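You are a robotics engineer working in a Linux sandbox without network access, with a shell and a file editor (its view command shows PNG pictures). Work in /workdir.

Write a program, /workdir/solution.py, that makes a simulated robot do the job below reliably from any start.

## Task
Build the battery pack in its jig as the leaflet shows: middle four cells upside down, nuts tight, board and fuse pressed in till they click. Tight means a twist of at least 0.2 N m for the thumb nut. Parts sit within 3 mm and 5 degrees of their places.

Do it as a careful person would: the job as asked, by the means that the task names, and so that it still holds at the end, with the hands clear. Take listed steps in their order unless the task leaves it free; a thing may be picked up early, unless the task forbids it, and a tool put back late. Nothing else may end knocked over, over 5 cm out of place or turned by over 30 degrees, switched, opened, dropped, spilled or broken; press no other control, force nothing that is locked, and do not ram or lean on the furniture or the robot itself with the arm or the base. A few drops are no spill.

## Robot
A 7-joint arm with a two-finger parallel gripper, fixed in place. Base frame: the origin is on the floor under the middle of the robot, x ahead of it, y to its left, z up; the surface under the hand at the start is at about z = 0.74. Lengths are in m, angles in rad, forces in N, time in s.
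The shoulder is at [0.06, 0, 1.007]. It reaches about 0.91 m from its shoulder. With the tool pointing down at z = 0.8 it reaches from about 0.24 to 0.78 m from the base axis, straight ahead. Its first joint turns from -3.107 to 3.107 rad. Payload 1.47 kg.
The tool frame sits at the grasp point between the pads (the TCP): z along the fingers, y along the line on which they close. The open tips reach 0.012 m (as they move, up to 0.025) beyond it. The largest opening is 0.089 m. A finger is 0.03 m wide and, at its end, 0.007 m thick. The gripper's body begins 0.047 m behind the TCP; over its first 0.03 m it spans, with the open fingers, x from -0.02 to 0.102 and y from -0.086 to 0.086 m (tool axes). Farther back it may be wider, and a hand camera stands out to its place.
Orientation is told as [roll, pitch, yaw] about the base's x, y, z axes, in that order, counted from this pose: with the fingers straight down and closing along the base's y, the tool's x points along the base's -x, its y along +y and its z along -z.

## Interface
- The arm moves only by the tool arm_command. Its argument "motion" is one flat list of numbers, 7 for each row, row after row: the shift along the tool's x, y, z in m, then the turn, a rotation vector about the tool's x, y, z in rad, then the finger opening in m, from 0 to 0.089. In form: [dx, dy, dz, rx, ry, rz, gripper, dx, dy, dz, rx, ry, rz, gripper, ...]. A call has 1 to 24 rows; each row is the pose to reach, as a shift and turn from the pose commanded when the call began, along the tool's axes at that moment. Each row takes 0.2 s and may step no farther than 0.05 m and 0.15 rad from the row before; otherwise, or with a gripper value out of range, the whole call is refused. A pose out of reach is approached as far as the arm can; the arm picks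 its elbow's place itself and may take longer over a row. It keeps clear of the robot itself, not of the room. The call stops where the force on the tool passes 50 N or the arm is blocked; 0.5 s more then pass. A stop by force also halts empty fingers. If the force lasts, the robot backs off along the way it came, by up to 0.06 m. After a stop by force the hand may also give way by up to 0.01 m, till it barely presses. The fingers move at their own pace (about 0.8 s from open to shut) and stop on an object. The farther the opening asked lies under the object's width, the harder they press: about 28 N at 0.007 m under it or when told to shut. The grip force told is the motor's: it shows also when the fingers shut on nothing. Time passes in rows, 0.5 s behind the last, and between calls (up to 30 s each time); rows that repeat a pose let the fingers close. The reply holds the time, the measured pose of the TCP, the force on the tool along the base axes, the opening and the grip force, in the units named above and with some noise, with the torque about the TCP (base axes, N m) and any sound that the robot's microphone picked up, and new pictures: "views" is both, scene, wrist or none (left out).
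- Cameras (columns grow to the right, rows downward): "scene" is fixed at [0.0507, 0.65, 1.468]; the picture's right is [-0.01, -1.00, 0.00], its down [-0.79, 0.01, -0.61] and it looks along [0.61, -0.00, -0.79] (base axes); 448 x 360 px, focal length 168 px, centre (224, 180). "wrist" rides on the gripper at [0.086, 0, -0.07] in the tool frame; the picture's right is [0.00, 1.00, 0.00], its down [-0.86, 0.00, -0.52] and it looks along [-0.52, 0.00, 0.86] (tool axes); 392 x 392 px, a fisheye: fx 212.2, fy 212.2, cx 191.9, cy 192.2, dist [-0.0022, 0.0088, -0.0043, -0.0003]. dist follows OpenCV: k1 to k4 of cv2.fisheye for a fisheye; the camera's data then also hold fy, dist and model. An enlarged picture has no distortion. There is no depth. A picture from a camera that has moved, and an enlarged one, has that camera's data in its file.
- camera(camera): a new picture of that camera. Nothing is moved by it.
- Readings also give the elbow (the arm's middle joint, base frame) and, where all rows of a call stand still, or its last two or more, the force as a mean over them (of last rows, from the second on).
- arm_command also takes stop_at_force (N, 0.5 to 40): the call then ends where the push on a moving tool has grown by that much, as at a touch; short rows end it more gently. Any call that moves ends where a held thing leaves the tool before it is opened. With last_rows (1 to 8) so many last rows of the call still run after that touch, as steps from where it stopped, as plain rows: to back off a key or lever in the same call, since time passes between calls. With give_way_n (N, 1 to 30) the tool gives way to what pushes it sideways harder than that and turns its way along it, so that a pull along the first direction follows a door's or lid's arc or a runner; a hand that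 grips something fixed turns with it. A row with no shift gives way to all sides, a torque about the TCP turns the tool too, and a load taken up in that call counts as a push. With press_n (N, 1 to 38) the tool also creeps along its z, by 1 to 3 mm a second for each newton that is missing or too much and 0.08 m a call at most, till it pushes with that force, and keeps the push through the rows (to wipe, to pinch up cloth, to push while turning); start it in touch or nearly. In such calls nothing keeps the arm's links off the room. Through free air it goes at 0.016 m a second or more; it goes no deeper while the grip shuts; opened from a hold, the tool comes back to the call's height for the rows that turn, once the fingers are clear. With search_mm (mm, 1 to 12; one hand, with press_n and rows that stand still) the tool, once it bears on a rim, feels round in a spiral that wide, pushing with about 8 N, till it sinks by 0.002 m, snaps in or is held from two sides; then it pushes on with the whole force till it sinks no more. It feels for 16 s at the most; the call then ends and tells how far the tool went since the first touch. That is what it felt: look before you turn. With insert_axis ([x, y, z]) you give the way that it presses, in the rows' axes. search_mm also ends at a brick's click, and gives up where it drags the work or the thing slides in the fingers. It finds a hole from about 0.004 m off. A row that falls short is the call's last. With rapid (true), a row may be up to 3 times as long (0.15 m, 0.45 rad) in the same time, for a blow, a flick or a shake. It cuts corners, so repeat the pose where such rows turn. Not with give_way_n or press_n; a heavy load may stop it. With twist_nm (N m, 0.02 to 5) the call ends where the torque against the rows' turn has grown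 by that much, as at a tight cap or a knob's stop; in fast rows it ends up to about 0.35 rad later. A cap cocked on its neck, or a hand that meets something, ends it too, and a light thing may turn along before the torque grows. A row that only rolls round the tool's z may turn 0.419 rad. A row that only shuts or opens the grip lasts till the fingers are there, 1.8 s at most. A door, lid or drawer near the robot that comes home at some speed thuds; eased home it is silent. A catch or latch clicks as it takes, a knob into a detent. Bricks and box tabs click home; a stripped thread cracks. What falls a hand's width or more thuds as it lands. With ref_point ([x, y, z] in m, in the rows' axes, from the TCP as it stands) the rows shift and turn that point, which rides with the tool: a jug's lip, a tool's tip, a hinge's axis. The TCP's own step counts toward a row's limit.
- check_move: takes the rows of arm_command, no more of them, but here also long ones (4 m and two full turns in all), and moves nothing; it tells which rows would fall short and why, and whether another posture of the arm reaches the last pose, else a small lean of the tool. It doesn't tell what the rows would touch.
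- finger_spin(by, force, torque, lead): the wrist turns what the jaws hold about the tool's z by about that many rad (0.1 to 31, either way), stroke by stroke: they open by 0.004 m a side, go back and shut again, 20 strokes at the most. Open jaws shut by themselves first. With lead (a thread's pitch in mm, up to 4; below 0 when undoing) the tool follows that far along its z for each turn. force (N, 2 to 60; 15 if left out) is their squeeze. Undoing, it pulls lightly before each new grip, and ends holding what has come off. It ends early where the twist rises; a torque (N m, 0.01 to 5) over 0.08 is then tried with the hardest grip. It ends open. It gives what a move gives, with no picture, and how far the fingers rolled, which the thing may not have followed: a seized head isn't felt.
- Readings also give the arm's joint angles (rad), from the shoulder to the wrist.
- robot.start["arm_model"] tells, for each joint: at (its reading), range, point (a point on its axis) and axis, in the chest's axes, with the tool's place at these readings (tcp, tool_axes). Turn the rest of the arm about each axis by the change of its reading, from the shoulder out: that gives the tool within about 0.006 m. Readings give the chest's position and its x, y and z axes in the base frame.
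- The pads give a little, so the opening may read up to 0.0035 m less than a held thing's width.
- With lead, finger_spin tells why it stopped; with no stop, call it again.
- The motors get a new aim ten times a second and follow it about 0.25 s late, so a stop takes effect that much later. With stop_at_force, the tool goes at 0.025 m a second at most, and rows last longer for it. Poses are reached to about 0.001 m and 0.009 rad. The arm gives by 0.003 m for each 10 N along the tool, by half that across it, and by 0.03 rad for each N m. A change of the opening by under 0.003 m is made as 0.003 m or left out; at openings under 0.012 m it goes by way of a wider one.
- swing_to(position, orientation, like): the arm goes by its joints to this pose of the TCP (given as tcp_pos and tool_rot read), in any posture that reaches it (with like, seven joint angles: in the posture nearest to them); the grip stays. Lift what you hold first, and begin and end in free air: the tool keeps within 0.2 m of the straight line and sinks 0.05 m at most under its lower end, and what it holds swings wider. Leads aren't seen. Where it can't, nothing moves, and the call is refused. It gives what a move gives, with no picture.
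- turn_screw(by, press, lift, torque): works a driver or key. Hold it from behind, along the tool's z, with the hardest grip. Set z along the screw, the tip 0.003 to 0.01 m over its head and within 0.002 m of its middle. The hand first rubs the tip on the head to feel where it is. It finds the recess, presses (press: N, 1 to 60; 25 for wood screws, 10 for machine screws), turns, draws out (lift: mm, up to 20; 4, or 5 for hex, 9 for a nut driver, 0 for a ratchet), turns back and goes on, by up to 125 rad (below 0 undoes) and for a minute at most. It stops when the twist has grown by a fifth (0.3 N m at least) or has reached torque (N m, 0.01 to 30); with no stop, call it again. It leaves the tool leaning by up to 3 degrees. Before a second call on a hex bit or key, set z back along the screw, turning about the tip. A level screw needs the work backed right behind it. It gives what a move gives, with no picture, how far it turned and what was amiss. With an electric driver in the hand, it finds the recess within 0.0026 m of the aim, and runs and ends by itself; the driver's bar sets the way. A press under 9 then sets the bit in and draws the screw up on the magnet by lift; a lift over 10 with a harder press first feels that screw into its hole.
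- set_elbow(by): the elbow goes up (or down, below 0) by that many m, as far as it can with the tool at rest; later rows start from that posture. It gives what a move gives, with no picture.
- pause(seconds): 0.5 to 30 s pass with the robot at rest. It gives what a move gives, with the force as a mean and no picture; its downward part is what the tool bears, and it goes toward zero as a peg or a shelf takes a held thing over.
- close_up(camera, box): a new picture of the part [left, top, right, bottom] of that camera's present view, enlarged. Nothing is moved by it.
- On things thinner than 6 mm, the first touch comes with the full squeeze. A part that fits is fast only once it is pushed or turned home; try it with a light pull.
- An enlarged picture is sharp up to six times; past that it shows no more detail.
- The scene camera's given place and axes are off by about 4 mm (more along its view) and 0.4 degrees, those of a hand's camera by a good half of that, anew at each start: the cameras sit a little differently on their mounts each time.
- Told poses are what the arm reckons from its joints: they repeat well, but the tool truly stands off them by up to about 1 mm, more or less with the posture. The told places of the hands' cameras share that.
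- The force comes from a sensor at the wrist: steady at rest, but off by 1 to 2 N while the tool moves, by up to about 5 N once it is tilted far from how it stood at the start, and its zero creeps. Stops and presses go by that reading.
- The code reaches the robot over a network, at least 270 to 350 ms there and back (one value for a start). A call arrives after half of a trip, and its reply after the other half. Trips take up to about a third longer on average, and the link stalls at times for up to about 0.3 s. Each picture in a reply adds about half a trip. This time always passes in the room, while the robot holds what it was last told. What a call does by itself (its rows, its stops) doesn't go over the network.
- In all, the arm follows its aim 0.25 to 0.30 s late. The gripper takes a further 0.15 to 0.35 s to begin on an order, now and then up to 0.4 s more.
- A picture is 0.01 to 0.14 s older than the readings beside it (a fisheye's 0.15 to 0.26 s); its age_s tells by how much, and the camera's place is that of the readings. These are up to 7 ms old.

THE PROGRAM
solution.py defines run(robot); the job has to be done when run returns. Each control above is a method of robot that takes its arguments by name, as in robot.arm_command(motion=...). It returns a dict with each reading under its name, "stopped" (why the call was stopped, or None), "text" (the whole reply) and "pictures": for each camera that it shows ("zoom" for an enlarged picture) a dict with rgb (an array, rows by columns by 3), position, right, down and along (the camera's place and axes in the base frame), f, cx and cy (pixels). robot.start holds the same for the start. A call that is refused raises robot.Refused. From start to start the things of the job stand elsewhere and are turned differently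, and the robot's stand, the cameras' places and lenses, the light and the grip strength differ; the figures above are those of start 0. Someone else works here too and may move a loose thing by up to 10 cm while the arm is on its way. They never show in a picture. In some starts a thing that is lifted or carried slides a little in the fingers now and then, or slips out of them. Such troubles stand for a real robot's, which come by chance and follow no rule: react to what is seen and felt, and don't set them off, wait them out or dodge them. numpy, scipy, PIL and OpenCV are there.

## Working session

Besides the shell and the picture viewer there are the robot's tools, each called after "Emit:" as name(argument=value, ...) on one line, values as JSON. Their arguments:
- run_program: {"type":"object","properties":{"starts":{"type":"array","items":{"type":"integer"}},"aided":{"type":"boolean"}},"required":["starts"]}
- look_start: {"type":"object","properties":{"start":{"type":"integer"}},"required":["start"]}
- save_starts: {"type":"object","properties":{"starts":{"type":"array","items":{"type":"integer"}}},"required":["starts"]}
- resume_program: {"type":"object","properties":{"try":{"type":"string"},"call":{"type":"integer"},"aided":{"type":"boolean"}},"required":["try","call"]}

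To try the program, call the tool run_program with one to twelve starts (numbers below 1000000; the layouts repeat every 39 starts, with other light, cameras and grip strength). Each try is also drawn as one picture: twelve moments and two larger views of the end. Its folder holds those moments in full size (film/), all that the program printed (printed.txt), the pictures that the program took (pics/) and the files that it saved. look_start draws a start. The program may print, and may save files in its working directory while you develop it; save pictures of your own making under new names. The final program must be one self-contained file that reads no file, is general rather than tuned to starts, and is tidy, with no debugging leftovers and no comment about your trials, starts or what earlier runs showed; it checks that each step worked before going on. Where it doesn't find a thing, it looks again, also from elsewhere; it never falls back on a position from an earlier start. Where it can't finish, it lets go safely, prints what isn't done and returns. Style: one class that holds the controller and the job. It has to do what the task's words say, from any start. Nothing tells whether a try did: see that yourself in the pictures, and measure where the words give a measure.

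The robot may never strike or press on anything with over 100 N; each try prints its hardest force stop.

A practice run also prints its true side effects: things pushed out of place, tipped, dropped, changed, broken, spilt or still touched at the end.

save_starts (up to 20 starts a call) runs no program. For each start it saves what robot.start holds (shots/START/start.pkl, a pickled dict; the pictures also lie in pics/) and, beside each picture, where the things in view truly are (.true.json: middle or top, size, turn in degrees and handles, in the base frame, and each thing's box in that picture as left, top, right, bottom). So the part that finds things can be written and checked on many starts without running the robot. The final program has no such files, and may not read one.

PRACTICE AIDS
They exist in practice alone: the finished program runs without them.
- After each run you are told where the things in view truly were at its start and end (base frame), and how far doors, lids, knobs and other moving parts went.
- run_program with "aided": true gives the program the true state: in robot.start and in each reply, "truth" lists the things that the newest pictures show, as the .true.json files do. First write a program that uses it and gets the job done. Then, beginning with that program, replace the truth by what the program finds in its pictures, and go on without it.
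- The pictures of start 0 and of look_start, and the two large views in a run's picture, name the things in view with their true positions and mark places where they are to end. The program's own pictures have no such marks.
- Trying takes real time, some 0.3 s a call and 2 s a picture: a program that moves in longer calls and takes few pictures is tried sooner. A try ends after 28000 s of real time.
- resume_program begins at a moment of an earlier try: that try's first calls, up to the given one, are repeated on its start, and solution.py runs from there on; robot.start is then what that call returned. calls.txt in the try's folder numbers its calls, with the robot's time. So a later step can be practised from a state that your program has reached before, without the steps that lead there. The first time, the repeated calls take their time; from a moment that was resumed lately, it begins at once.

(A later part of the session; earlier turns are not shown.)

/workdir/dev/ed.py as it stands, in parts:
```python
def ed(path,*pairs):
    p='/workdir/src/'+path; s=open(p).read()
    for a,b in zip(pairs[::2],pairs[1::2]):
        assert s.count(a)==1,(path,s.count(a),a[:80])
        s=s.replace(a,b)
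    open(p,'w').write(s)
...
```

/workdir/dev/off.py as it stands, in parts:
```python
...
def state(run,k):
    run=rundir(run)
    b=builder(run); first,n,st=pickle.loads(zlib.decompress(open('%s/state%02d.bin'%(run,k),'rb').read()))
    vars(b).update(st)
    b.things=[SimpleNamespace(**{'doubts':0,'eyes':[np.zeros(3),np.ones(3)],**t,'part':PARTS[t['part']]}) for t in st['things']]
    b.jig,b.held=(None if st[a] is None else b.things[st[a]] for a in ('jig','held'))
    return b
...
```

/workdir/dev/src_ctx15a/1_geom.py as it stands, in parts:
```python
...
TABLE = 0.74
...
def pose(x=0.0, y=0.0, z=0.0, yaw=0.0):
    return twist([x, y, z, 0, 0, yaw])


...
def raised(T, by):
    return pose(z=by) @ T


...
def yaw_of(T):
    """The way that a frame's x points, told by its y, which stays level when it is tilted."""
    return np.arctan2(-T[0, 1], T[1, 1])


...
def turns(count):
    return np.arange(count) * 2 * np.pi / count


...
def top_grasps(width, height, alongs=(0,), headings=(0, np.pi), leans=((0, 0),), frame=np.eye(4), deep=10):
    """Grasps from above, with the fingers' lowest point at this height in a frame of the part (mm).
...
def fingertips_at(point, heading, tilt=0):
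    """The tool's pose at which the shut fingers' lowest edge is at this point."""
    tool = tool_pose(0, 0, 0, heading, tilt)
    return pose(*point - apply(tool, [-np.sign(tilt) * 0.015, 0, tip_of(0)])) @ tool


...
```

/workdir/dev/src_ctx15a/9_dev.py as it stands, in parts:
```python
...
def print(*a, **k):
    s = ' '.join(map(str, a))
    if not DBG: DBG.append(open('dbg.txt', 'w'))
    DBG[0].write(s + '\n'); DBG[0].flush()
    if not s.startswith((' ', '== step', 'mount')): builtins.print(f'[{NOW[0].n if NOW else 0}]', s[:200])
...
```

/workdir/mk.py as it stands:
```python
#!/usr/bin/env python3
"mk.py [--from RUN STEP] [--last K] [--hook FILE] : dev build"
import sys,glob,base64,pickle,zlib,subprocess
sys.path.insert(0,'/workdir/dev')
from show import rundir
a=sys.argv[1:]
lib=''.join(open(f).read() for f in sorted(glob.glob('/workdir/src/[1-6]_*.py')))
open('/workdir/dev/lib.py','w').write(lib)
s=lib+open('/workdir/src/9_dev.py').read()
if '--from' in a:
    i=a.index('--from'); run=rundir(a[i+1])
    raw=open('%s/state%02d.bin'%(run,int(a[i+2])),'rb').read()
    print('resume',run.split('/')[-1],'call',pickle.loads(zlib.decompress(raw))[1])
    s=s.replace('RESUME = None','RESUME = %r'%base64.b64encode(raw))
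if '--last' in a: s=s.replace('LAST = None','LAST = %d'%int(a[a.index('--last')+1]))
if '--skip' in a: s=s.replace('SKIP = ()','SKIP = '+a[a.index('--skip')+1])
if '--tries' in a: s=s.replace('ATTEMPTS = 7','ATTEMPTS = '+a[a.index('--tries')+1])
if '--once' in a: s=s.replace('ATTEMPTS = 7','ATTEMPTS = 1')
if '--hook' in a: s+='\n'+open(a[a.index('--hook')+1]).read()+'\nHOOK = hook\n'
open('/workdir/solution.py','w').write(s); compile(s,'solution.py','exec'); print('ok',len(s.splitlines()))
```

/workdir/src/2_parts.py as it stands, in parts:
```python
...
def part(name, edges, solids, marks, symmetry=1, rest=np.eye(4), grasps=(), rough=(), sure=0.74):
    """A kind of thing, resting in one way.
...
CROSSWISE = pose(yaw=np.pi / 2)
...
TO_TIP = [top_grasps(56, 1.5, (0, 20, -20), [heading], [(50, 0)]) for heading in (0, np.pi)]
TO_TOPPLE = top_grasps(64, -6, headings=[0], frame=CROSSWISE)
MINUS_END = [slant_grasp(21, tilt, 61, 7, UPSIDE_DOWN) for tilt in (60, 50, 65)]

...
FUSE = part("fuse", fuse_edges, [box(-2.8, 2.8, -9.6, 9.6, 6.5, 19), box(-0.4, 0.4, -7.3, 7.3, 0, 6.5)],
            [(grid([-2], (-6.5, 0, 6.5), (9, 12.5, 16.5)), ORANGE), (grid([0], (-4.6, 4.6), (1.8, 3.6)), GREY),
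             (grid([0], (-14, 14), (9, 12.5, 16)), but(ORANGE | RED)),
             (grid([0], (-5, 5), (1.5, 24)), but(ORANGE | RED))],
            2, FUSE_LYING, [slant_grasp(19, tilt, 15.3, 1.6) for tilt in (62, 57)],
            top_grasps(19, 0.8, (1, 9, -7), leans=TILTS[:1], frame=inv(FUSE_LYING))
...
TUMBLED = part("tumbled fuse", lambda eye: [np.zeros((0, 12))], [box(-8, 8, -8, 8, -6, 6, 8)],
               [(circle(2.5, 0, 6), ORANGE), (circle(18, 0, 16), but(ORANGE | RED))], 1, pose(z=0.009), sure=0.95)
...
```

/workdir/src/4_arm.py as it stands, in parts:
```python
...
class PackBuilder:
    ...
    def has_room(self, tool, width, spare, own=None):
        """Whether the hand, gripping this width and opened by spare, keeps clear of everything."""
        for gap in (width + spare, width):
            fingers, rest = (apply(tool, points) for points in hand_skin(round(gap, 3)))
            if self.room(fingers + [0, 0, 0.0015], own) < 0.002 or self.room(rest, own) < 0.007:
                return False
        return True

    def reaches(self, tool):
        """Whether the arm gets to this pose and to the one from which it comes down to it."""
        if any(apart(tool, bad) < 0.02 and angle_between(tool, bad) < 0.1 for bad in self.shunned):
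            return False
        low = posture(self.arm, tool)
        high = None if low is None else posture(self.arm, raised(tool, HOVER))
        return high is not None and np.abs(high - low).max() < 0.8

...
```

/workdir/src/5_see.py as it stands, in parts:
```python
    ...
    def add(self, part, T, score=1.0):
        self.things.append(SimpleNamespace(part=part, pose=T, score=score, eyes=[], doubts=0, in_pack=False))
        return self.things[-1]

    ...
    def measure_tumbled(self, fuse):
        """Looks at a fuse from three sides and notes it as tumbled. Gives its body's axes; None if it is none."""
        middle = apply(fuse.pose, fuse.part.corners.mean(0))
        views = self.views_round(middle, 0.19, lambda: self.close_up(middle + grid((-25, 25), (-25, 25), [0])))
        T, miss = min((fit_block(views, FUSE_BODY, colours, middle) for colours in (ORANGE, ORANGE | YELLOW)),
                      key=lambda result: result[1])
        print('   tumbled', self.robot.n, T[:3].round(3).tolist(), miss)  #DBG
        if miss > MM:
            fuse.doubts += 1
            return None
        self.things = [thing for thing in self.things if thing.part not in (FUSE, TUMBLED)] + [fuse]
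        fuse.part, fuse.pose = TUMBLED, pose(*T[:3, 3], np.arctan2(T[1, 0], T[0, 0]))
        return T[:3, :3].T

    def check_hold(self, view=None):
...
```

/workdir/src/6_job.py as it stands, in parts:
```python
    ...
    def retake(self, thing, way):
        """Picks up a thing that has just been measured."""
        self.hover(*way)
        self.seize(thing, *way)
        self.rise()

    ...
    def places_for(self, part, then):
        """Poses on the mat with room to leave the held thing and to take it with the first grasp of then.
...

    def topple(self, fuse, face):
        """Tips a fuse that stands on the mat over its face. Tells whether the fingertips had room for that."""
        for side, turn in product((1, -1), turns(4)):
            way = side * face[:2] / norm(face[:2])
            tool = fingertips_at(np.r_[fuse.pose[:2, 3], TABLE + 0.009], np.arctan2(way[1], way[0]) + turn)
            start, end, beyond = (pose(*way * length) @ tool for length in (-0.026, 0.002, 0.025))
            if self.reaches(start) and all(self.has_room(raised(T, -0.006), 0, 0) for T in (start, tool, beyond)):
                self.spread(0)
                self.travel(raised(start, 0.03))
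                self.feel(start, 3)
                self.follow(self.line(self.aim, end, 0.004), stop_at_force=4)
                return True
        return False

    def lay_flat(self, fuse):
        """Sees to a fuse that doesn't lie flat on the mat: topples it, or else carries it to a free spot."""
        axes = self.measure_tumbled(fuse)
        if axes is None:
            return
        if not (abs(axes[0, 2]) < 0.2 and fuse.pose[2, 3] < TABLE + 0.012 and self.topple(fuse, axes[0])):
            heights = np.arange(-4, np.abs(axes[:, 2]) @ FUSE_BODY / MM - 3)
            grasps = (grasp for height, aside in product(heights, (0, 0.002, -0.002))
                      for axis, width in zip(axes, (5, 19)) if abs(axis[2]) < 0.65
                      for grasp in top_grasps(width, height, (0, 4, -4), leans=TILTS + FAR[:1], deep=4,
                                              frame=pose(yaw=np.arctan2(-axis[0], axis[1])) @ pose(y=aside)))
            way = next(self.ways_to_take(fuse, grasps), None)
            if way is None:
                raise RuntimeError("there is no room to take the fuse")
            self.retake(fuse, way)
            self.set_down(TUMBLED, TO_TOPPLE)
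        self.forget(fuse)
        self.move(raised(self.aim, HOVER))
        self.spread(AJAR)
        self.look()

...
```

```bash
cd /workdir && cat > dev/e.py <<'EOF'
from ed import *
ed('5_see.py',
'''        """Looks at a fuse from three sides and notes it as tumbled. Gives its body's axes; None if it is none."""
''','''        """Looks at a fuse from three sides and notes it as tumbled, with x towards its face and z up.

        Gives its body's axes in that frame; None if it isn't the fuse.
        """
''',
'''        return T[:3, :3].T
''','''        return (inv(fuse.pose) @ T)[:3, :3].T
''')
ed('6_job.py',
'''    def topple(self, fuse, face):
        """Tips a fuse that stands on the mat over its face. Tells whether the fingertips had room for that."""
        for side, turn in product((1, -1), turns(4)):
            way = side * face[:2] / norm(face[:2])
            tool = fingertips_at(np.r_[fuse.pose[:2, 3], TABLE + 0.009], np.arctan2(way[1], way[0]) + turn)
            start, end, beyond = (pose(*way * length) @ tool for length in (-0.026, 0.002, 0.025))
''','''    def topple(self, fuse):
        """Tips a fuse that stands on the mat over its face. Tells whether the fingertips had room for that."""
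        for way, turn in product((fuse.pose[:2, 0], -fuse.pose[:2, 0]), turns(4)):
            tool = fingertips_at(np.r_[fuse.pose[:2, 3], TABLE + 0.009], yaw_of(fuse.pose) + turn)
            start, end, beyond = (pose(*way * length) @ tool for length in (-0.026, 0.002, 0.025))
''',
'''self.topple(fuse, axes[0])''','''self.topple(fuse)''')
EOF
cd dev && python3 e.py && cd .. && ./build.sh lib && cat > dev/t_topple.py <<'EOF'
from off import *
b=state('60.6',21)
f=[t for t in b.things if t.part in (FUSE,TUMBLED)]
print([(t.part.name,t.pose[:3,3]) for t in f])
b.things=[t for t in b.things if t.part not in (FUSE,TUMBLED)]
fuse=b.add(TUMBLED,pose(0.544,0.39,0.746,np.arctan2(-0.896,-0.443)))
g=top_grasps(5,-4,frame=pose(yaw=-np.pi/2))[0]
b.held,b.grasp=fuse,g; b.gap=0.005
t=time.time()
for k,T in zip(range(8),b.places_for(TUMBLED,TO_TOPPLE)):
    ok=0
    for way,turn in product((T[:2,0],-T[:2,0]),turns(4)):
        tool=fingertips_at(np.r_[T[:2,3],TABLE+0.009],yaw_of(T)+turn)
        s,e,be=(pose(*way*l)@tool for l in (-0.026,0.002,0.025))
        ok+=b.reaches(s) and all(b.has_room(raised(X,-0.006),0,0) for X in (s,tool,be))
    print(T[:3,3],round(np.degrees(yaw_of(T))),ok,round(time.time()-t,1))
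EOF
cd dev && python3 t_topple.py; cd ..; cat runs/060_start141/calls.txt | sed -n 476,482p; for r in 24 63 102 141; do echo == $r; grep -n "tumbled\|thud\|holder" runs/060_start$r/dbg.txt | cut -c1-200; done
```

```text
2412 solution.py
[('tumbled fuse', array([0.545, 0.39 , 0.749])), ('tumbled fuse', array([0.551, 0.387, 0.749]))]
[0.516 0.436 0.749] 45 4 0.5
[0.532 0.42  0.749] 45 4 0.7
[0.516 0.436 0.749] 15 0 0.8
[0.516 0.436 0.749] 75 1 0.9
[0.532 0.42  0.749] 15 3 1.1
[0.532 0.42  0.749] 75 1 1.2
[0.548 0.404 0.749] 45 4 1.3
[0.34  0.26  0.749] 45 4 1.5
476 884.8 s arm_command
477 886.1 s pause
478 886.4 s close_up
479 888.3 s swing_to
480 889.7 s arm_command
481 890.1 s camera
482 891.8 s pause
== 24
34:== step 13 upper cell holder call 431 t 808.2 cpu 79
35:   tumbled 449 [[0.12, 0.588, 0.8, 0.53], [0.135, -0.808, 0.574, 0.018], [0.984, 0.039, -0.176, 0.753]] 0.00020310484155200545
36:  [461] arm_command [0.6441, -0.0441, 0.8805] F [-0.2, 1.0, -1.6] gap 0.0559 {'heard': 'thud, thud'}
37:upper cell holder: there is no room to take the fuse
38:   insert upper cell holder drop 0.0 probe 0 0 short 0.0003
39:  [506] sits upper cell holder share 0.98 change [0.2 0.1 0.1] [-0.   0.  -0.1] at [0.3968 0.3825 0.8199] | vs upper cell h [0.8 0.5 0.9] tilt 0
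== 63
29:== step 13 upper cell holder call 373 t 736.1 cpu 66
30:   tumbled 391 [[0.12, 0.588, 0.8, 0.53], [0.135, -0.808, 0.574, 0.018], [0.984, 0.039, -0.176, 0.753]] 0.0001887951543216733
31:  [403] arm_command [0.644, -0.0429, 0.8805] F [0.7, 1.8, -1.1] gap 0.056 {'heard': 'thud'}
32:upper cell holder: there is no room to take the fuse
33:   insert upper cell holder drop 0.0 probe 0 0 short 0.0001
34:  [447] sits upper cell holder share 0.98 change [0.1 0.1 0.2] [-0.  -0.   0.1] at [0.3963 0.3817 0.8195] | vs upper cell h [ 0.3 -0.3  0.5] tilt 0
66:   tumbled 674 [[0.552, -0.834, -0.008, 0.553], [0.834, 0.551, 0.014, -0.053], [-0.007, -0.014, 1.0, 0.745]] 0.0002808643005829502
== 102
42:== step 13 upper cell holder call 506 t 918.9 cpu 75
43:   tumbled 524 [[0.12, 0.588, 0.8, 0.529], [0.135, -0.808, 0.574, 0.019], [0.984, 0.039, -0.176, 0.753]] 0.00021816431766596785
44:  [536] arm_command [0.6445, -0.0437, 0.8794] F [-0.2, -0.2, -0.4] gap 0.0559 {'heard': 'thud'}
45:upper cell holder: there is no room to take the fuse
46:   insert upper cell holder drop 0.0 probe 0 0 short 0.0001
47:  [577] sits upper cell holder share 0.94 change [-0.2 -0.2  0.2] [-0. -0.  0.] at [0.3957 0.3818 0.8195] | vs upper cell h [-0.3 -0.2  0.5] tilt 0
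78:   tumbled 777 [[0.059, 0.657, -0.751, 0.562], [0.177, -0.748, -0.64, -0.071], [-0.982, -0.096, -0.16, 0.743]] 0.00026343599625777106
79:  [788] hold tumbled fuse share 0.00 change [0. 0. 0.] [0. 0. 0.] at [0.3079 0.2922 0.8088]
== 141
29:== step 13 upper cell holder call 403 t 753.9 cpu 73
30:   tumbled 421 [[0.12, 0.588, 0.8, 0.529], [0.135, -0.808, 0.574, 0.019], [0.984, 0.039, -0.176, 0.754]] 0.00020600804340073354
31:  [433] arm_command [0.6448, -0.0423, 0.8808] F [-0.5, 0.7, 0.5] gap 0.0559 {'heard': 'thud, thud'}
32:upper cell holder: there is no room to take the fuse
33:   insert upper cell holder drop 0.0 probe 0 0 short -0.0002
34:  [478] sits upper cell holder share 0.99 change [-0.2  0.2  0.1] [-0.  -0.  -0.1] at [0.3956 0.3821 0.8201] | vs upper cell h [-0.4  0.1  1.1] tilt 0
```

```bash
cd /workdir && cat > dev/e.py <<'EOF'
from ed import *
ed('2_parts.py','''TO_TOPPLE = top_grasps(64, -6, headings=[0], frame=CROSSWISE)
''','''TO_TOPPLE = top_grasps(84, -6, headings=[0], frame=CROSSWISE)  # as much room as the hand sweeps to topple the fuse
''')
ed('6_job.py','''            self.retake(fuse, way)
''','''            self.avoided.append(fuse.pose[:2, 3])
            self.retake(fuse, way)
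''')
EOF
cd dev && python3 e.py && cd .. && ./build.sh lib && cd dev && python3 t_topple.py; cd ..; sed -n 478,492p runs/060_start141/calls.txt | tr '\n' ';'; cat > dev/slow.py <<'EOF'
import sys,glob,os
for r in sorted(glob.glob('/workdir/runs/%s_start*'%sys.argv[1])):
    print(r.split('/')[-1], os.path.getmtime(r+'/dbg.txt')%86400//60, end='; ')
EOF
python3 dev/slow.py 060
```

```text
2412 solution.py
[('tumbled fuse', array([0.545, 0.39 , 0.749])), ('tumbled fuse', array([0.551, 0.387, 0.749]))]
[0.34  0.244 0.749] 45 4 1.1
[0.324 0.26  0.749] 45 4 1.2
[0.356 0.228 0.749] 45 4 1.3
[0.34  0.244 0.749] 30 4 1.4
[0.34  0.244 0.749] 60 6 1.5
[0.324 0.26  0.749] 30 6 1.6
[0.324 0.26  0.749] 60 6 1.7
[0.308 0.276 0.749] 45 4 1.8
478 886.4 s close_up;479 888.3 s swing_to;480 889.7 s arm_command;481 890.1 s camera;482 891.8 s pause;483 892.1 s close_up;484 895.0 s arm_command;485 897.9 s arm_command;486 899.4 s arm_command;487 900.9 s arm_command;488 902.1 s arm_command;489 903.6 s arm_command;490 905.8 s arm_command;491 906.1 s camera;492 908.6 s arm_command;060_start10 1272.0; 060_start102 1276.0; 060_start141 1260.0; 060_start165 1273.0; 060_start21 1274.0; 060_start24 1274.0; 060_start27 1274.0; 060_start5 1271.0; 060_start6 1298.0; 060_start63 1275.0; 060_start66 1274.0; 060_start68 1272.0; 
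```

```bash
cd /workdir && ./mk.py
```

```text
ok 2431
```

Emit:
run_program(starts=[141,6,195,196,197,198,199,202,203,206,207,208], aided=true)

```text
start 141: the program ran to its end; ended at 1690 s after 738 calls; force stops 0; side effects: none; picture: runs/061_start141/film.png
truly, at the start (base frame, m): round cell middle [0.11, 0.615, 0.779], turned -124.0 degrees; round cell middle [0.135, 0.581, 0.779], turned -77.0 degrees; round cell middle [0.16, 0.547, 0.779], turned -30.0 degrees; round cell middle [0.185, 0.514, 0.779], turned -123.0 degrees; round cell middle [0.144, 0.64, 0.779], turned -76.0 degrees; round cell middle [0.169, 0.606, 0.779], turned -29.0 degrees; round cell middle [0.194, 0.572, 0.779], turned -122.0 degrees; round cell middle [0.219, 0.539, 0.779], turned -75.0 degrees; round cell middle [0.178, 0.665, 0.779], turned -28.0 degrees; round cell middle [0.203, 0.631, 0.779], turned -121.0 degrees; round cell middle [0.228, 0.597, 0.779], turned -74.0 degrees; round cell middle [0.228, 0.421, 0.775], turned -68.0 degrees; upper cell holder middle [0.486, 0.06, 0.747], turned 129.0 degrees; long copper strip middle [0.296, 0.273, 0.75], turned -55.0 degrees; short copper strip middle [0.35, 0.163, 0.75], turned 109.0 degrees; clamp lid middle [0.557, 0.17, 0.76], turned -45.0 degrees
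truly, at the end (base frame, m): upper cell holder middle [0.396, 0.382, 0.819], turned -45.0 degrees; long copper strip middle [0.378, 0.4, 0.834], turned 135.0 degrees; short copper strip middle [0.432, 0.346, 0.834], turned 135.0 degrees; clamp lid middle [0.396, 0.382, 0.829], turned -45.0 degrees; thumb nut middle [0.329, 0.45, 0.839], turned 30.0 degrees; thumb nut middle [0.464, 0.314, 0.839], turned -146.0 degrees; fused circuit board middle [0.405, 0.373, 0.841], turned -45.0 degrees; flat fuse middle [0.416, 0.361, 0.849], turned -45.0 degrees; lower cell holder middle [0.396, 0.382, 0.794], turned -45.0 degrees; leaflet middle [0.544, 0.599, 0.873], turned -58.0 degrees; lid rest middle [0.578, 0.149, 0.749], turned -45.0 degrees; twelve-well cell stand middle [0.182, 0.589, 0.751], turned -54.0 degrees
[446] upper cell holder: there is no room to take the fuse
[461] upper cell holder: the upper cell holder doesn't look like one from near by
[736] == end call 736 t 1689.0 cpu 85

start 6: the program ran to its end; ended at 1728 s after 816 calls; force stops 0; side effects: none; picture: runs/061_start6/film.png
truly, at the start (base frame, m): round cell middle [0.119, 0.524, 0.779], turned -106.0 degrees; round cell middle [0.153, 0.499, 0.779], turned -59.0 degrees; round cell middle [0.187, 0.475, 0.779], turned -12.0 degrees; round cell middle [0.299, 0.297, 0.775], turned -50.0 degrees; round cell middle [0.144, 0.558, 0.779], turned -58.0 degrees; round cell middle [0.178, 0.533, 0.779], turned -11.0 degrees; round cell middle [0.212, 0.509, 0.779], turned -104.0 degrees; round cell middle [0.246, 0.484, 0.779], turned -57.0 degrees; round cell middle [0.169, 0.592, 0.779], turned -10.0 degrees; round cell middle [0.203, 0.567, 0.779], turned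 -103.0 degrees; round cell middle [0.237, 0.543, 0.779], turned -56.0 degrees; round cell middle [0.336, 0.476, 0.775], turned -104.0 degrees; upper cell holder middle [0.602, -0.046, 0.747], turned -49.0 degrees; long copper strip middle [0.507, 0.379, 0.75], turned 130.0 degrees; short copper strip middle [0.381, 0.169, 0.75], turned -12.0 degrees; clamp lid middle [0.588, 0.116, 0.76], turned -57.0 degrees
truly, at the end (base frame, m): upper cell holder middle [0.432, 0.346, 0.819], turned -45.0 degrees; long copper strip middle [0.414, 0.365, 0.834], turned -45.0 degrees; short copper strip middle [0.468, 0.311, 0.834], turned -46.0 degrees; clamp lid middle [0.431, 0.346, 0.829], turned -45.0 degrees; thumb nut middle [0.5, 0.279, 0.839], turned -129.0 degrees; thumb nut middle [0.364, 0.414, 0.839], turned 52.0 degrees; fused circuit board middle [0.44, 0.338, 0.841], turned -45.0 degrees; flat fuse middle [0.452, 0.326, 0.849], turned 135.0 degrees; lower cell holder middle [0.432, 0.346, 0.794], turned -45.0 degrees; lid rest middle [0.604, 0.091, 0.749], turned -57.0 degrees; leaflet middle [0.581, 0.604, 0.873], turned -30.0 degrees; twelve-well cell stand middle [0.195, 0.521, 0.751], turned -36.0 degrees
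[60] cell 1: the lying cell doesn't look like one from near by
[648] circuit board: the fingers didn't close on the circuit board
[814] == end call 814 t 1727.8 cpu 66

start 195: the program ran to its end; ended at 1631 s after 700 calls; force stops 0; side effects: none; picture: runs/061_start195/film.png
truly, at the start (base frame, m): round cell middle [0.093, 0.596, 0.779], turned -106.0 degrees; round cell middle [0.127, 0.572, 0.779], turned -59.0 degrees; round cell middle [0.162, 0.547, 0.779], turned -12.0 degrees; round cell middle [0.196, 0.522, 0.779], turned -105.0 degrees; round cell middle [0.118, 0.63, 0.779], turned -58.0 degrees; round cell middle [0.152, 0.606, 0.779], turned -11.0 degrees; round cell middle [0.186, 0.581, 0.779], turned -104.0 degrees; round cell middle [0.22, 0.556, 0.779], turned -57.0 degrees; round cell middle [0.143, 0.664, 0.779], turned -10.0 degrees; round cell middle [0.177, 0.64, 0.779], turned -103.0 degrees; round cell middle [0.211, 0.615, 0.779], turned -56.0 degrees; round cell middle [0.245, 0.59, 0.779], turned -9.0 degrees; upper cell holder middle [0.539, 0.018, 0.747], turned 132.0 degrees; long copper strip middle [0.378, 0.516, 0.75], turned 134.0 degrees; short copper strip middle [0.393, 0.2, 0.75], turned -179.0 degrees; clamp lid middle [0.566, 0.155, 0.76], turned -38.0 degrees
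truly, at the end (base frame, m): upper cell holder middle [0.396, 0.382, 0.819], turned -45.0 degrees; long copper strip middle [0.378, 0.399, 0.834], turned -45.0 degrees; short copper strip middle [0.433, 0.346, 0.834], turned -45.0 degrees; clamp lid middle [0.396, 0.382, 0.829], turned -45.0 degrees; thumb nut middle [0.328, 0.449, 0.839], turned -119.0 degrees; thumb nut middle [0.464, 0.314, 0.839], turned -143.0 degrees; fused circuit board middle [0.405, 0.373, 0.841], turned -45.0 degrees; flat fuse middle [0.417, 0.362, 0.849], turned -45.0 degrees; lower cell holder middle [0.396, 0.382, 0.794], turned -45.0 degrees; leaflet middle [0.583, 0.577, 0.873], turned -49.0 degrees; lid rest middle [0.59, 0.137, 0.749], turned -38.0 degrees; twelve-well cell stand middle [0.169, 0.593, 0.751], turned -36.0 degrees
[698] == end call 698 t 1630.3 cpu 50

start 196: the program ran to its end; ended at 1975 s after 964 calls; force stops 0; side effects: none; picture: runs/061_start196/film.png
truly, at the start (base frame, m): round cell middle [0.14, 0.494, 0.779], turned -114.0 degrees; round cell middle [0.17, 0.465, 0.779], turned -67.0 degrees; round cell middle [0.201, 0.436, 0.779], turned -20.0 degrees; round cell middle [0.231, 0.407, 0.779], turned -113.0 degrees; round cell middle [0.189, 0.66, 0.775], turned 169.0 degrees; round cell middle [0.199, 0.495, 0.779], turned -19.0 degrees; round cell middle [0.23, 0.466, 0.779], turned -112.0 degrees; round cell middle [0.26, 0.437, 0.779], turned -65.0 degrees; round cell middle [0.29, 0.604, 0.775], turned 8.0 degrees; round cell middle [0.228, 0.525, 0.779], turned -111.0 degrees; round cell middle [0.259, 0.496, 0.779], turned -64.0 degrees; round cell middle [0.289, 0.467, 0.779], turned -17.0 degrees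; upper cell holder middle [0.525, 0.014, 0.747], turned -48.0 degrees; long copper strip middle [0.403, 0.248, 0.75], turned 110.0 degrees; short copper strip middle [0.489, 0.408, 0.75], turned -78.0 degrees; clamp lid middle [0.588, 0.163, 0.76], turned -44.0 degrees
truly, at the end (base frame, m): upper cell holder middle [0.431, 0.347, 0.819], turned -45.0 degrees; long copper strip middle [0.414, 0.365, 0.834], turned 135.0 degrees; short copper strip middle [0.467, 0.312, 0.834], turned 135.0 degrees; clamp lid middle [0.431, 0.347, 0.829], turned -45.0 degrees; thumb nut middle [0.499, 0.278, 0.839], turned 169.0 degrees; thumb nut middle [0.364, 0.414, 0.839], turned -10.0 degrees; fused circuit board middle [0.44, 0.338, 0.841], turned -45.0 degrees; flat fuse middle [0.452, 0.326, 0.849], turned -45.0 degrees; lower cell holder middle [0.432, 0.346, 0.794], turned -45.0 degrees; lid rest middle [0.61, 0.143, 0.749], turned -44.0 degrees; leaflet middle [0.711, 0.438, 0.873], turned -53.0 degrees; twelve-well cell stand middle [0.215, 0.48, 0.751], turned -44.0 degrees
[204] cell 5: the lying cell slipped out of the fingers
[368] cell 8: the cell slipped out of the fingers
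[604] upper cell holder: the upper cell holder doesn't go in
[768] second nut: the thumb nut slipped out of the fingers
[962] == end call 962 t 1974.3 cpu 82

start 197: the program ran to its end; ended at 1628 s after 758 calls; force stops 0; side effects: none; picture: runs/061_start197/film.png
truly, at the start (base frame, m): round cell middle [0.099, 0.587, 0.779], turned -116.0 degrees; round cell middle [0.128, 0.557, 0.779], turned -69.0 degrees; round cell middle [0.157, 0.526, 0.779], turned -22.0 degrees; round cell middle [0.186, 0.496, 0.779], turned -115.0 degrees; round cell middle [0.13, 0.616, 0.779], turned -68.0 degrees; round cell middle [0.159, 0.586, 0.779], turned -21.0 degrees; round cell middle [0.188, 0.555, 0.779], turned -114.0 degrees; round cell middle [0.217, 0.525, 0.779], turned -67.0 degrees; round cell middle [0.219, 0.734, 0.775], turned -152.0 degrees; round cell middle [0.189, 0.615, 0.779], turned -113.0 degrees; round cell middle [0.218, 0.584, 0.779], turned -66.0 degrees; round cell middle [0.247, 0.554, 0.779], turned -19.0 degrees; upper cell holder middle [0.482, 0.062, 0.747], turned -30.0 degrees; long copper strip middle [0.256, 0.298, 0.75], turned 121.0 degrees; short copper strip middle [0.395, 0.484, 0.75], turned 51.0 degrees; clamp lid middle [0.53, 0.177, 0.76], turned -45.0 degrees
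truly, at the end (base frame, m): upper cell holder middle [0.361, 0.418, 0.819], turned -45.0 degrees; long copper strip middle [0.343, 0.435, 0.834], turned -45.0 degrees; short copper strip middle [0.396, 0.381, 0.834], turned 134.0 degrees; clamp lid middle [0.361, 0.417, 0.829], turned -45.0 degrees; thumb nut middle [0.428, 0.35, 0.839], turned -157.0 degrees; thumb nut middle [0.292, 0.486, 0.839], turned -106.0 degrees; fused circuit board middle [0.37, 0.409, 0.841], turned -46.0 degrees; flat fuse middle [0.381, 0.397, 0.849], turned -46.0 degrees; lower cell holder middle [0.36, 0.418, 0.794], turned -45.0 degrees; leaflet middle [0.546, 0.601, 0.873], turned -40.0 degrees; twelve-well cell stand middle [0.173, 0.571, 0.751], turned -46.0 degrees
[485] lid: the clamp lid slipped out of the fingers
[542] first nut: the thumb nut isn't where it was
[756] == end call 756 t 1627.5 cpu 60

start 198: the program ran to its end; ended at 1668 s after 733 calls; force stops 0; side effects: none; picture: runs/061_start198/film.png
truly, at the start (base frame, m): round cell middle [0.16, 0.615, 0.779], turned -133.0 degrees; round cell middle [0.179, 0.577, 0.779], turned -86.0 degrees; round cell middle [0.199, 0.54, 0.779], turned -39.0 degrees; round cell middle [0.218, 0.502, 0.779], turned -132.0 degrees; round cell middle [0.198, 0.634, 0.779], turned -85.0 degrees; round cell middle [0.217, 0.596, 0.779], turned -38.0 degrees; round cell middle [0.236, 0.559, 0.779], turned -131.0 degrees; round cell middle [0.255, 0.522, 0.779], turned -84.0 degrees; round cell middle [0.235, 0.653, 0.779], turned -37.0 degrees; round cell middle [0.254, 0.616, 0.779], turned -130.0 degrees; round cell middle [0.273, 0.578, 0.779], turned -83.0 degrees; round cell middle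 [0.362, 0.525, 0.775], turned 51.0 degrees; upper cell holder middle [0.577, 0.045, 0.747], turned -58.0 degrees; long copper strip middle [0.317, 0.363, 0.75], turned -52.0 degrees; short copper strip middle [0.638, 0.287, 0.75], turned -106.0 degrees; clamp lid middle [0.618, 0.171, 0.76], turned -53.0 degrees
truly, at the end (base frame, m): upper cell holder middle [0.468, 0.382, 0.819], turned -45.0 degrees; long copper strip middle [0.449, 0.4, 0.834], turned 135.0 degrees; short copper strip middle [0.503, 0.345, 0.834], turned 135.0 degrees; clamp lid middle [0.468, 0.382, 0.829], turned -45.0 degrees; thumb nut middle [0.4, 0.45, 0.839], turned 118.0 degrees; thumb nut middle [0.535, 0.314, 0.839], turned -112.0 degrees; fused circuit board middle [0.476, 0.373, 0.841], turned -45.0 degrees; flat fuse middle [0.487, 0.362, 0.849], turned -45.0 degrees; lower cell holder middle [0.468, 0.382, 0.794], turned -45.0 degrees; leaflet middle [0.714, 0.51, 0.873], turned -44.0 degrees; lid rest middle [0.636, 0.147, 0.749], turned -53.0 degrees; twelve-well cell stand middle [0.226, 0.578, 0.751], turned -63.0 degrees
[266] cell 8: the cell slipped out of the fingers
[526] first nut: the fingers didn't close on the thumb nut
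[730] == end call 730 t 1666.9 cpu 74

start 199: the program ran to its end; ended at 1664 s after 756 calls; force stops 0; side effects: none; picture: runs/061_start199/film.png
truly, at the start (base frame, m): round cell middle [0.327, 0.622, 0.779], turned -121.0 degrees; round cell middle [0.353, 0.589, 0.779], turned -74.0 degrees; round cell middle [0.38, 0.557, 0.779], turned -27.0 degrees; round cell middle [0.406, 0.524, 0.779], turned -120.0 degrees; round cell middle [0.36, 0.648, 0.779], turned -73.0 degrees; round cell middle [0.386, 0.616, 0.779], turned -26.0 degrees; round cell middle [0.412, 0.583, 0.779], turned -119.0 degrees; round cell middle [0.392, 0.675, 0.779], turned -25.0 degrees; round cell middle [0.419, 0.642, 0.779], turned -118.0 degrees; round cell middle [0.445, 0.609, 0.779], turned -71.0 degrees; round cell middle [0.471, 0.577, 0.779], turned -24.0 degrees; upper cell holder middle [0.588, 0.082, 0.747], turned -43.0 degrees; long copper strip middle [0.454, 0.324, 0.75], turned -111.0 degrees; short copper strip middle [0.651, 0.247, 0.75], turned 81.0 degrees; clamp lid middle [0.762, 0.125, 0.76], turned -36.0 degrees; thumb nut middle [0.252, 0.461, 0.747], turned -36.0 degrees
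truly, at the end (base frame, m): long copper strip middle [0.52, 0.4, 0.834], turned -45.0 degrees; short copper strip middle [0.574, 0.346, 0.834], turned -45.0 degrees; clamp lid middle [0.538, 0.382, 0.829], turned -45.0 degrees; thumb nut middle [0.606, 0.314, 0.839], turned -92.0 degrees; thumb nut middle [0.47, 0.45, 0.839], turned -138.0 degrees; fused circuit board middle [0.547, 0.373, 0.841], turned -45.0 degrees; flat fuse middle [0.559, 0.363, 0.849], turned -44.0 degrees; lower cell holder middle [0.538, 0.382, 0.794], turned -45.0 degrees; leaflet middle [0.732, 0.457, 0.873], turned -56.0 degrees; twelve-well cell stand middle [0.399, 0.599, 0.751], turned -51.0 degrees; lid rest middle [0.786, 0.107, 0.749], turned -36.0 degrees
[516] first nut: the thumb nut slipped out of the fingers
[569] second nut: the fingers didn't close on the thumb nut
[753] == end call 753 t 1663.2 cpu 70

start 202: the program ran to its end; ended at 1636 s after 729 calls; force stops 0; side effects: none; picture: runs/061_start202/film.png
truly, at the start (base frame, m): round cell middle [0.061, 0.583, 0.779], turned -121.0 degrees; round cell middle [0.087, 0.551, 0.779], turned -74.0 degrees; round cell middle [0.114, 0.518, 0.779], turned -27.0 degrees; round cell middle [0.141, 0.486, 0.779], turned -120.0 degrees; round cell middle [0.093, 0.61, 0.779], turned -73.0 degrees; round cell middle [0.12, 0.577, 0.779], turned -26.0 degrees; round cell middle [0.146, 0.545, 0.779], turned -119.0 degrees; round cell middle [0.173, 0.513, 0.779], turned -72.0 degrees; round cell middle [0.263, 0.645, 0.775], turned 132.0 degrees; round cell middle [0.288, 0.582, 0.775], turned 99.0 degrees; round cell middle [0.179, 0.572, 0.779], turned -71.0 degrees; round cell middle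 [0.205, 0.539, 0.779], turned -24.0 degrees; upper cell holder middle [0.561, -0.024, 0.747], turned -55.0 degrees; long copper strip middle [0.264, 0.358, 0.75], turned -94.0 degrees; short copper strip middle [0.416, 0.468, 0.75], turned 135.0 degrees; clamp lid middle [0.519, 0.209, 0.76], turned -40.0 degrees
truly, at the end (base frame, m): upper cell holder middle [0.361, 0.417, 0.819], turned -45.0 degrees; long copper strip middle [0.343, 0.435, 0.834], turned 135.0 degrees; short copper strip middle [0.397, 0.381, 0.834], turned -45.0 degrees; clamp lid middle [0.361, 0.417, 0.829], turned -45.0 degrees; thumb nut middle [0.429, 0.349, 0.839], turned -28.0 degrees; thumb nut middle [0.293, 0.485, 0.839], turned 4.0 degrees; fused circuit board middle [0.37, 0.408, 0.841], turned -45.0 degrees; flat fuse middle [0.381, 0.397, 0.849], turned 135.0 degrees; lower cell holder middle [0.361, 0.417, 0.794], turned -45.0 degrees; leaflet middle [0.539, 0.627, 0.873], turned -33.0 degrees; lid rest middle [0.542, 0.19, 0.749], turned -40.0 degrees; twelve-well cell stand middle [0.133, 0.561, 0.751], turned -51.0 degrees
[36] cell 1: the lying cell doesn't look like one from near by
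[561] second nut: the fingers didn't close on the thumb nut
[727] == end call 727 t 1635.0 cpu 64

start 203: the program ran to its end; ended at 1768 s after 807 calls; force stops 0; side effects: none; picture: runs/061_start203/film.png
truly, at the start (base frame, m): round cell middle [0.147, 0.641, 0.779], turned -137.0 degrees; round cell middle [0.163, 0.602, 0.779], turned -90.0 degrees; round cell middle [0.18, 0.563, 0.779], turned -43.0 degrees; round cell middle [0.196, 0.524, 0.779], turned -136.0 degrees; round cell middle [0.186, 0.657, 0.779], turned -89.0 degrees; round cell middle [0.202, 0.618, 0.779], turned -42.0 degrees; round cell middle [0.218, 0.579, 0.779], turned -135.0 degrees; round cell middle [0.235, 0.54, 0.779], turned -88.0 degrees; round cell middle [0.225, 0.673, 0.779], turned -41.0 degrees; round cell middle [0.241, 0.634, 0.779], turned -134.0 degrees; round cell middle [0.257, 0.595, 0.779], turned -87.0 degrees; round cell middle [0.273, 0.557, 0.779], turned -40.0 degrees; upper cell holder middle [0.428, 0.116, 0.747], turned -45.0 degrees; long copper strip middle [0.055, 0.664, 0.75], turned -124.0 degrees; short copper strip middle [0.423, 0.463, 0.75], turned -122.0 degrees; clamp lid middle [0.573, 0.12, 0.76], turned -49.0 degrees
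truly, at the end (base frame, m): upper cell holder middle [0.397, 0.382, 0.819], turned -45.0 degrees; long copper strip middle [0.378, 0.4, 0.834], turned 135.0 degrees; short copper strip middle [0.432, 0.345, 0.834], turned 136.0 degrees; clamp lid middle [0.397, 0.382, 0.829], turned -45.0 degrees; thumb nut middle [0.464, 0.314, 0.839], turned -163.0 degrees; thumb nut middle [0.329, 0.45, 0.839], turned 19.0 degrees; fused circuit board middle [0.406, 0.373, 0.841], turned -45.0 degrees; flat fuse middle [0.417, 0.362, 0.849], turned -45.0 degrees; lower cell holder middle [0.397, 0.382, 0.794], turned -45.0 degrees; leaflet middle [0.61, 0.559, 0.873], turned -56.0 degrees; lid rest middle [0.593, 0.097, 0.749], turned -49.0 degrees; twelve-well cell stand middle [0.21, 0.599, 0.751], turned -67.0 degrees
[42] cell 1: the cell slipped out of the fingers
[218] cell 6: the lying cell slipped out of the fingers
[268] cell 6: the lying cell slipped out of the fingers
[443] cell 11: the cell slipped out of the fingers
[510] upper cell holder: the upper cell holder slipped out of the fingers
[804] == end call 804 t 1767.1 cpu 75

start 206: the program ran to its end; ended at 1632 s after 740 calls; force stops 0; side effects: none; picture: runs/061_start206/film.png
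truly, at the start (base frame, m): round cell middle [0.517, 0.094, 0.779], turned -167.0 degrees; round cell middle [0.512, 0.053, 0.779], turned -120.0 degrees; round cell middle [0.507, 0.011, 0.779], turned -73.0 degrees; round cell middle [0.503, -0.031, 0.779], turned -166.0 degrees; round cell middle [0.559, 0.09, 0.779], turned -119.0 degrees; round cell middle [0.554, 0.048, 0.779], turned -72.0 degrees; round cell middle [0.549, 0.006, 0.779], turned -165.0 degrees; round cell middle [0.544, -0.036, 0.779], turned -118.0 degrees; round cell middle [0.765, 0.055, 0.775], turned -180.0 degrees; round cell middle [0.596, 0.043, 0.779], turned -164.0 degrees; round cell middle [0.591, 0.001, 0.779], turned -117.0 degrees; round cell middle [0.586, -0.04, 0.779], turned -70.0 degrees; upper cell holder middle [0.444, -0.549, 0.747], turned -77.0 degrees; long copper strip middle [0.419, -0.318, 0.75], turned 122.0 degrees; short copper strip middle [0.528, -0.324, 0.75], turned 180.0 degrees; clamp lid middle [0.549, -0.503, 0.76], turned -94.0 degrees
truly, at the end (base frame, m): upper cell holder middle [0.6, -0.21, 0.819], turned -90.0 degrees; long copper strip middle [0.599, -0.185, 0.834], turned 90.0 degrees; short copper strip middle [0.599, -0.261, 0.834], turned -90.0 degrees; clamp lid middle [0.6, -0.211, 0.829], turned -90.0 degrees; thumb nut middle [0.6, -0.306, 0.839], turned -142.0 degrees; thumb nut middle [0.6, -0.114, 0.839], turned 20.0 degrees; fused circuit board middle [0.6, -0.224, 0.841], turned -90.0 degrees; flat fuse middle [0.6, -0.24, 0.849], turned -91.0 degrees; lower cell holder middle [0.6, -0.21, 0.794], turned -90.0 degrees; leaflet middle [0.884, -0.25, 0.873], turned -104.0 degrees; lid rest middle [0.547, -0.533, 0.749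], turned -94.0 degrees; twelve-well cell stand middle [0.552, 0.027, 0.751], turned -97.0 degrees
[413] upper cell holder: the upper cell holder doesn't look like one from near by
[740] == end call 740 t 1631.3 cpu 69

start 207: the program ran to its end; ended at 1684 s after 760 calls; force stops 0; side effects: none; picture: runs/061_start207/film.png
truly, at the start (base frame, m): round cell middle [0.186, 0.641, 0.779], turned -132.0 degrees; round cell middle [0.206, 0.604, 0.779], turned -85.0 degrees; round cell middle [0.226, 0.567, 0.779], turned -38.0 degrees; round cell middle [0.246, 0.53, 0.779], turned -131.0 degrees; round cell middle [0.223, 0.661, 0.779], turned -84.0 degrees; round cell middle [0.243, 0.624, 0.779], turned -37.0 degrees; round cell middle [0.263, 0.587, 0.779], turned -130.0 degrees; round cell middle [0.282, 0.55, 0.779], turned -83.0 degrees; round cell middle [0.26, 0.68, 0.779], turned -36.0 degrees; round cell middle [0.28, 0.644, 0.779], turned -129.0 degrees; round cell middle [0.299, 0.607, 0.779], turned -82.0 degrees; round cell middle [0.319, 0.57, 0.779], turned -35.0 degrees; upper cell holder middle [0.612, -0.006, 0.747], turned 143.0 degrees; long copper strip middle [0.37, 0.309, 0.75], turned -10.0 degrees; short copper strip middle [0.501, 0.465, 0.75], turned 114.0 degrees; clamp lid middle [0.596, 0.141, 0.76], turned -43.0 degrees
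truly, at the end (base frame, m): upper cell holder middle [0.467, 0.382, 0.819], turned -45.0 degrees; long copper strip middle [0.448, 0.4, 0.834], turned 135.0 degrees; short copper strip middle [0.503, 0.346, 0.834], turned -45.0 degrees; clamp lid middle [0.468, 0.381, 0.829], turned -45.0 degrees; thumb nut middle [0.535, 0.314, 0.839], turned -154.0 degrees; thumb nut middle [0.399, 0.45, 0.839], turned 79.0 degrees; fused circuit board middle [0.476, 0.372, 0.841], turned -45.0 degrees; flat fuse middle [0.488, 0.361, 0.849], turned -45.0 degrees; lower cell holder middle [0.467, 0.382, 0.794], turned -45.0 degrees; leaflet middle [0.571, 0.617, 0.873], turned -49.0 degrees; lid rest middle [0.618, 0.121, 0.749], turned -43.0 degrees; twelve-well cell stand middle [0.253, 0.605, 0.751], turned -62.0 degrees
[755] == end call 755 t 1683.6 cpu 88

start 208: the program ran to its end; ended at 1854 s after 836 calls; force stops 0; side effects: none; picture: runs/061_start208/film.png
truly, at the start (base frame, m): round cell middle [0.154, 0.683, 0.779], turned -123.0 degrees; round cell middle [0.179, 0.649, 0.779], turned -76.0 degrees; round cell middle [0.205, 0.615, 0.779], turned -29.0 degrees; round cell middle [0.23, 0.582, 0.779], turned -122.0 degrees; round cell middle [0.188, 0.708, 0.779], turned -75.0 degrees; round cell middle [0.213, 0.674, 0.779], turned -28.0 degrees; round cell middle [0.238, 0.641, 0.779], turned -121.0 degrees; round cell middle [0.263, 0.607, 0.779], turned -74.0 degrees; round cell middle [0.222, 0.733, 0.779], turned -27.0 degrees; round cell middle [0.247, 0.699, 0.779], turned -120.0 degrees; round cell middle [0.272, 0.666, 0.779], turned -73.0 degrees; round cell middle [0.297, 0.632, 0.779], turned -26.0 degrees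; upper cell holder middle [0.744, -0.006, 0.747], turned -132.0 degrees; long copper strip middle [0.333, 0.366, 0.75], turned 72.0 degrees; short copper strip middle [0.493, 0.467, 0.75], turned 90.0 degrees; clamp lid middle [0.642, 0.244, 0.76], turned -40.0 degrees
truly, at the end (base frame, m): upper cell holder middle [0.431, 0.417, 0.819], turned -45.0 degrees; long copper strip middle [0.414, 0.434, 0.834], turned -45.0 degrees; short copper strip middle [0.468, 0.38, 0.834], turned 135.0 degrees; clamp lid middle [0.431, 0.416, 0.829], turned -45.0 degrees; thumb nut middle [0.364, 0.485, 0.839], turned 18.0 degrees; thumb nut middle [0.499, 0.349, 0.839], turned 109.0 degrees; fused circuit board middle [0.44, 0.407, 0.841], turned -45.0 degrees; flat fuse middle [0.451, 0.396, 0.849], turned -45.0 degrees; lower cell holder middle [0.431, 0.417, 0.794], turned -45.0 degrees; leaflet middle [0.548, 0.657, 0.873], turned -41.0 degrees; lid rest middle [0.665, 0.225, 0.749], turned -40.0 degrees; twelve-well cell stand middle [0.226, 0.657, 0.751], turned -53.0 degrees
[48] making room: the short copper strip slipped out of the fingers
[203] cell 5: the lying cell slipped out of the fingers
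[713] circuit board: the fingers didn't close on the circuit board
[835] == end call 835 t 1852.8 cpu 82
```

```bash
cd /workdir; grep -n -A22 "step 13" runs/061_start196/dbg.txt | cut -c1-190; echo; grep -n -A7 "step 13" runs/061_start206/dbg.txt | cut -c1-190; echo;  grep -n -A9 "step 13" runs/061_start141/dbg.txt | cut -c1-190; echo; grep -n -A6 "step 1 " runs/061_start6/dbg.txt runs/061_start202/dbg.txt | cut -c1-190
```

```text
37:== step 13 upper cell holder call 510 t 917.7 cpu 51
38-   insert upper cell holder drop 0.0 probe 0 0 short 0.0069
39-   insert upper cell holder drop 0.0 probe 1.4 0 short 0.0069
40-   insert upper cell holder drop 0.0 probe -1.4 0 short 0.0071
41-   insert upper cell holder drop 0.0 probe 0 1.4 short 0.007
42-   insert upper cell holder drop 0.0 probe 0 -1.4 short 0.0071
43-   insert upper cell holder drop 0.0 probe 2.8 0 short 0.0071
44-   insert upper cell holder drop 0.0 probe -2.8 0 short 0.0068
45-   insert upper cell holder drop 0.0 probe 2 2 short 0.0073
46-   insert upper cell holder drop 0.0 probe -2 -2 short 0.007
47-   insert upper cell holder drop 0.0 probe 2 -2 short 0.0068
48-   insert upper cell holder drop 0.0 probe -2 2 short 0.007
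49-upper cell holder: the upper cell holder doesn't go in
50-  [607] hold upper cell holder share 0.89 change [-0.2 -0.   6.1] [0.1 0.2 0. ] at [0.4312 0.3472 0.8755] | vs upper cell h [0.2 1.2 1.5] tilt 0
51-   insert upper cell holder drop 0.0 probe 0 0 short 0.0
52-  [646] sits upper cell holder share 0.98 change [-0.2  0.3  0.1] [-0. -0.  0.] at [0.4318 0.3473 0.8205] | vs upper cell h [0.8 0.3 1.5] tilt 0
53-== step 14 long strip call 646 t 1113.0 cpu 56
54-   insert long copper strip drop 0.0 probe 0 0 short 0.0002
55-  [668] sits long copper strip share 1.00 change [ 0.1  0.2 -0.1] [ 0.1  0.1 -0.1] at [0.414  0.3654 0.8353] | vs long copper  [1.  0.4 1.3] tilt 0
56-== step 15 short strip call 668 t 1152.0 cpu 57
57-  [682] hold short copper strip share 0.78 change [-0.3 -0.1  3. ] [ 0.5  0.5 -0.1] at [0.4683 0.312  0.8441] | vs short copper [ 0.3 -0.   1.1] tilt 0
58-   insert short copper strip drop 0.0 probe 0 0 short 0.0005
59-  [690] sits short copper strip share 0.93 change [0.2 0.2 0.1] [ 0.   0.  -0.1] at [0.4677 0.3119 0.8355] | vs short copper [0.7 0.9 1.5] tilt 0

28:== step 13 upper cell holder call 401 t 752.5 cpu 44
29-  [413] measure upper cell holder share 0.11 change [-3.1  1.5  0. ] [-0.  -0.   0.4] at [ 0.4401 -0.548   0.747 ]
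30-upper cell holder: the upper cell holder doesn't look like one from near by
31-   insert upper cell holder drop 0.0 probe 0 0 short 0.0003
32-  [450] sits upper cell holder share 0.97 change [0.2 0.3 0.1] [-0.  0.  0.] at [ 0.5997 -0.2095  0.8197] | vs upper cell h [-0.3  0.5  0.7] tilt 0
33-== step 14 long strip call 450 t 833.4 cpu 48
34-   insert long copper strip drop 0.0 probe 0 0 short 0.0001
35-  [472] sits long copper strip share 0.85 change [-0.2 -0.7  0. ] [ 0.  -0.  -0.1] at [ 0.5995 -0.1848  0.8347] | vs long copper  [-0.5  0.2  0.7] tilt 0

29:== step 13 upper cell holder call 401 t 763.6 cpu 57
30-   tumbled 420 [[0.12, 0.588, 0.8, 0.529], [0.135, -0.808, 0.574, 0.019], [0.984, 0.039, -0.176, 0.753]] 0.00020072144550081872
31-  [433] arm_command [0.6437, -0.044, 0.8802] F [0.0, 0.2, 0.5] gap 0.0559 {'heard': 'thud'}
32-upper cell holder: there is no room to take the fuse
33-  [461] measure upper cell holder share 0.07 change [0.2 0.2 0. ] [0.  0.  0.1] at [0.0367 0.5158 0.747 ]
34-upper cell holder: the upper cell holder doesn't look like one from near by
35-   insert upper cell holder drop 0.0 probe 0 0 short 0.0
36-  [498] sits upper cell holder share 0.98 change [ 0.2 -0.3  0.1] [-0. -0. -0.] at [0.396  0.3816 0.8197] | vs upper cell h [0.  0.6 0.7] tilt 0
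37-== step 14 long strip call 498 t 932.5 cpu 68
38-   insert long copper strip drop 0.0 probe 0 0 short 0.0

runs/061_start6/dbg.txt:4:== step 1 cell 1 call 53 t 90.3 cpu 9
runs/061_start6/dbg.txt-5-  [60] measure lying cell share 0.07 change [-40.4  44.7   0. ] [   0.    -0.  -178.4] at [0.3402 0.4757 0.7505] | vs round cell [  4.2  -0.3 -24.5] tilt 0
runs/061_start6/dbg.txt-6-cell 1: the lying cell doesn't look like one from near by
runs/061_start6/dbg.txt-7-  [84] hold cell share 0.89 change [-0.9 -0.   2.6] [ 0.2 -0.5  0. ] at [0.3944 0.3983 0.8653] | vs round cell [0.4 0.3 1.3] tilt 0
runs/061_start6/dbg.txt-8-   insert cell drop 0.0 probe 0 0 short 0.0015
runs/061_start6/dbg.txt-9-== step 2 cell 2 call 92 t 162.3 cpu 18
runs/061_start6/dbg.txt-10-  [105] hold cell share 0.90 change [-1.1 -0.   2.2] [ 0.7 -0.5  0. ] at [0.3776 0.381  0.8649] | vs round cell [0.6 1.  1.9] tilt 1
--
runs/061_start202/dbg.txt:4:== step 1 cell 1 call 31 t 51.6 cpu 8
runs/061_start202/dbg.txt-5-  [36] measure lying cell share 0.07 change [-0.8 -0.5 -0. ] [-0.  -0.   3.6] at [0.28   0.5855 0.7505] | vs round cell [ -8.    3.5 -24.5] tilt 0
runs/061_start202/dbg.txt-6-cell 1: the lying cell doesn't look like one from near by
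runs/061_start202/dbg.txt-7-   insert cell drop 0.0 probe 0 0 short 0.0003
runs/061_start202/dbg.txt-8-== step 2 cell 2 call 66 t 119.7 cpu 17
runs/061_start202/dbg.txt-9-   insert cell drop 0.0 probe 0 0 short 0.0007
runs/061_start202/dbg.txt-10-== step 3 cell 3 call 88 t 160.3 cpu 19
```

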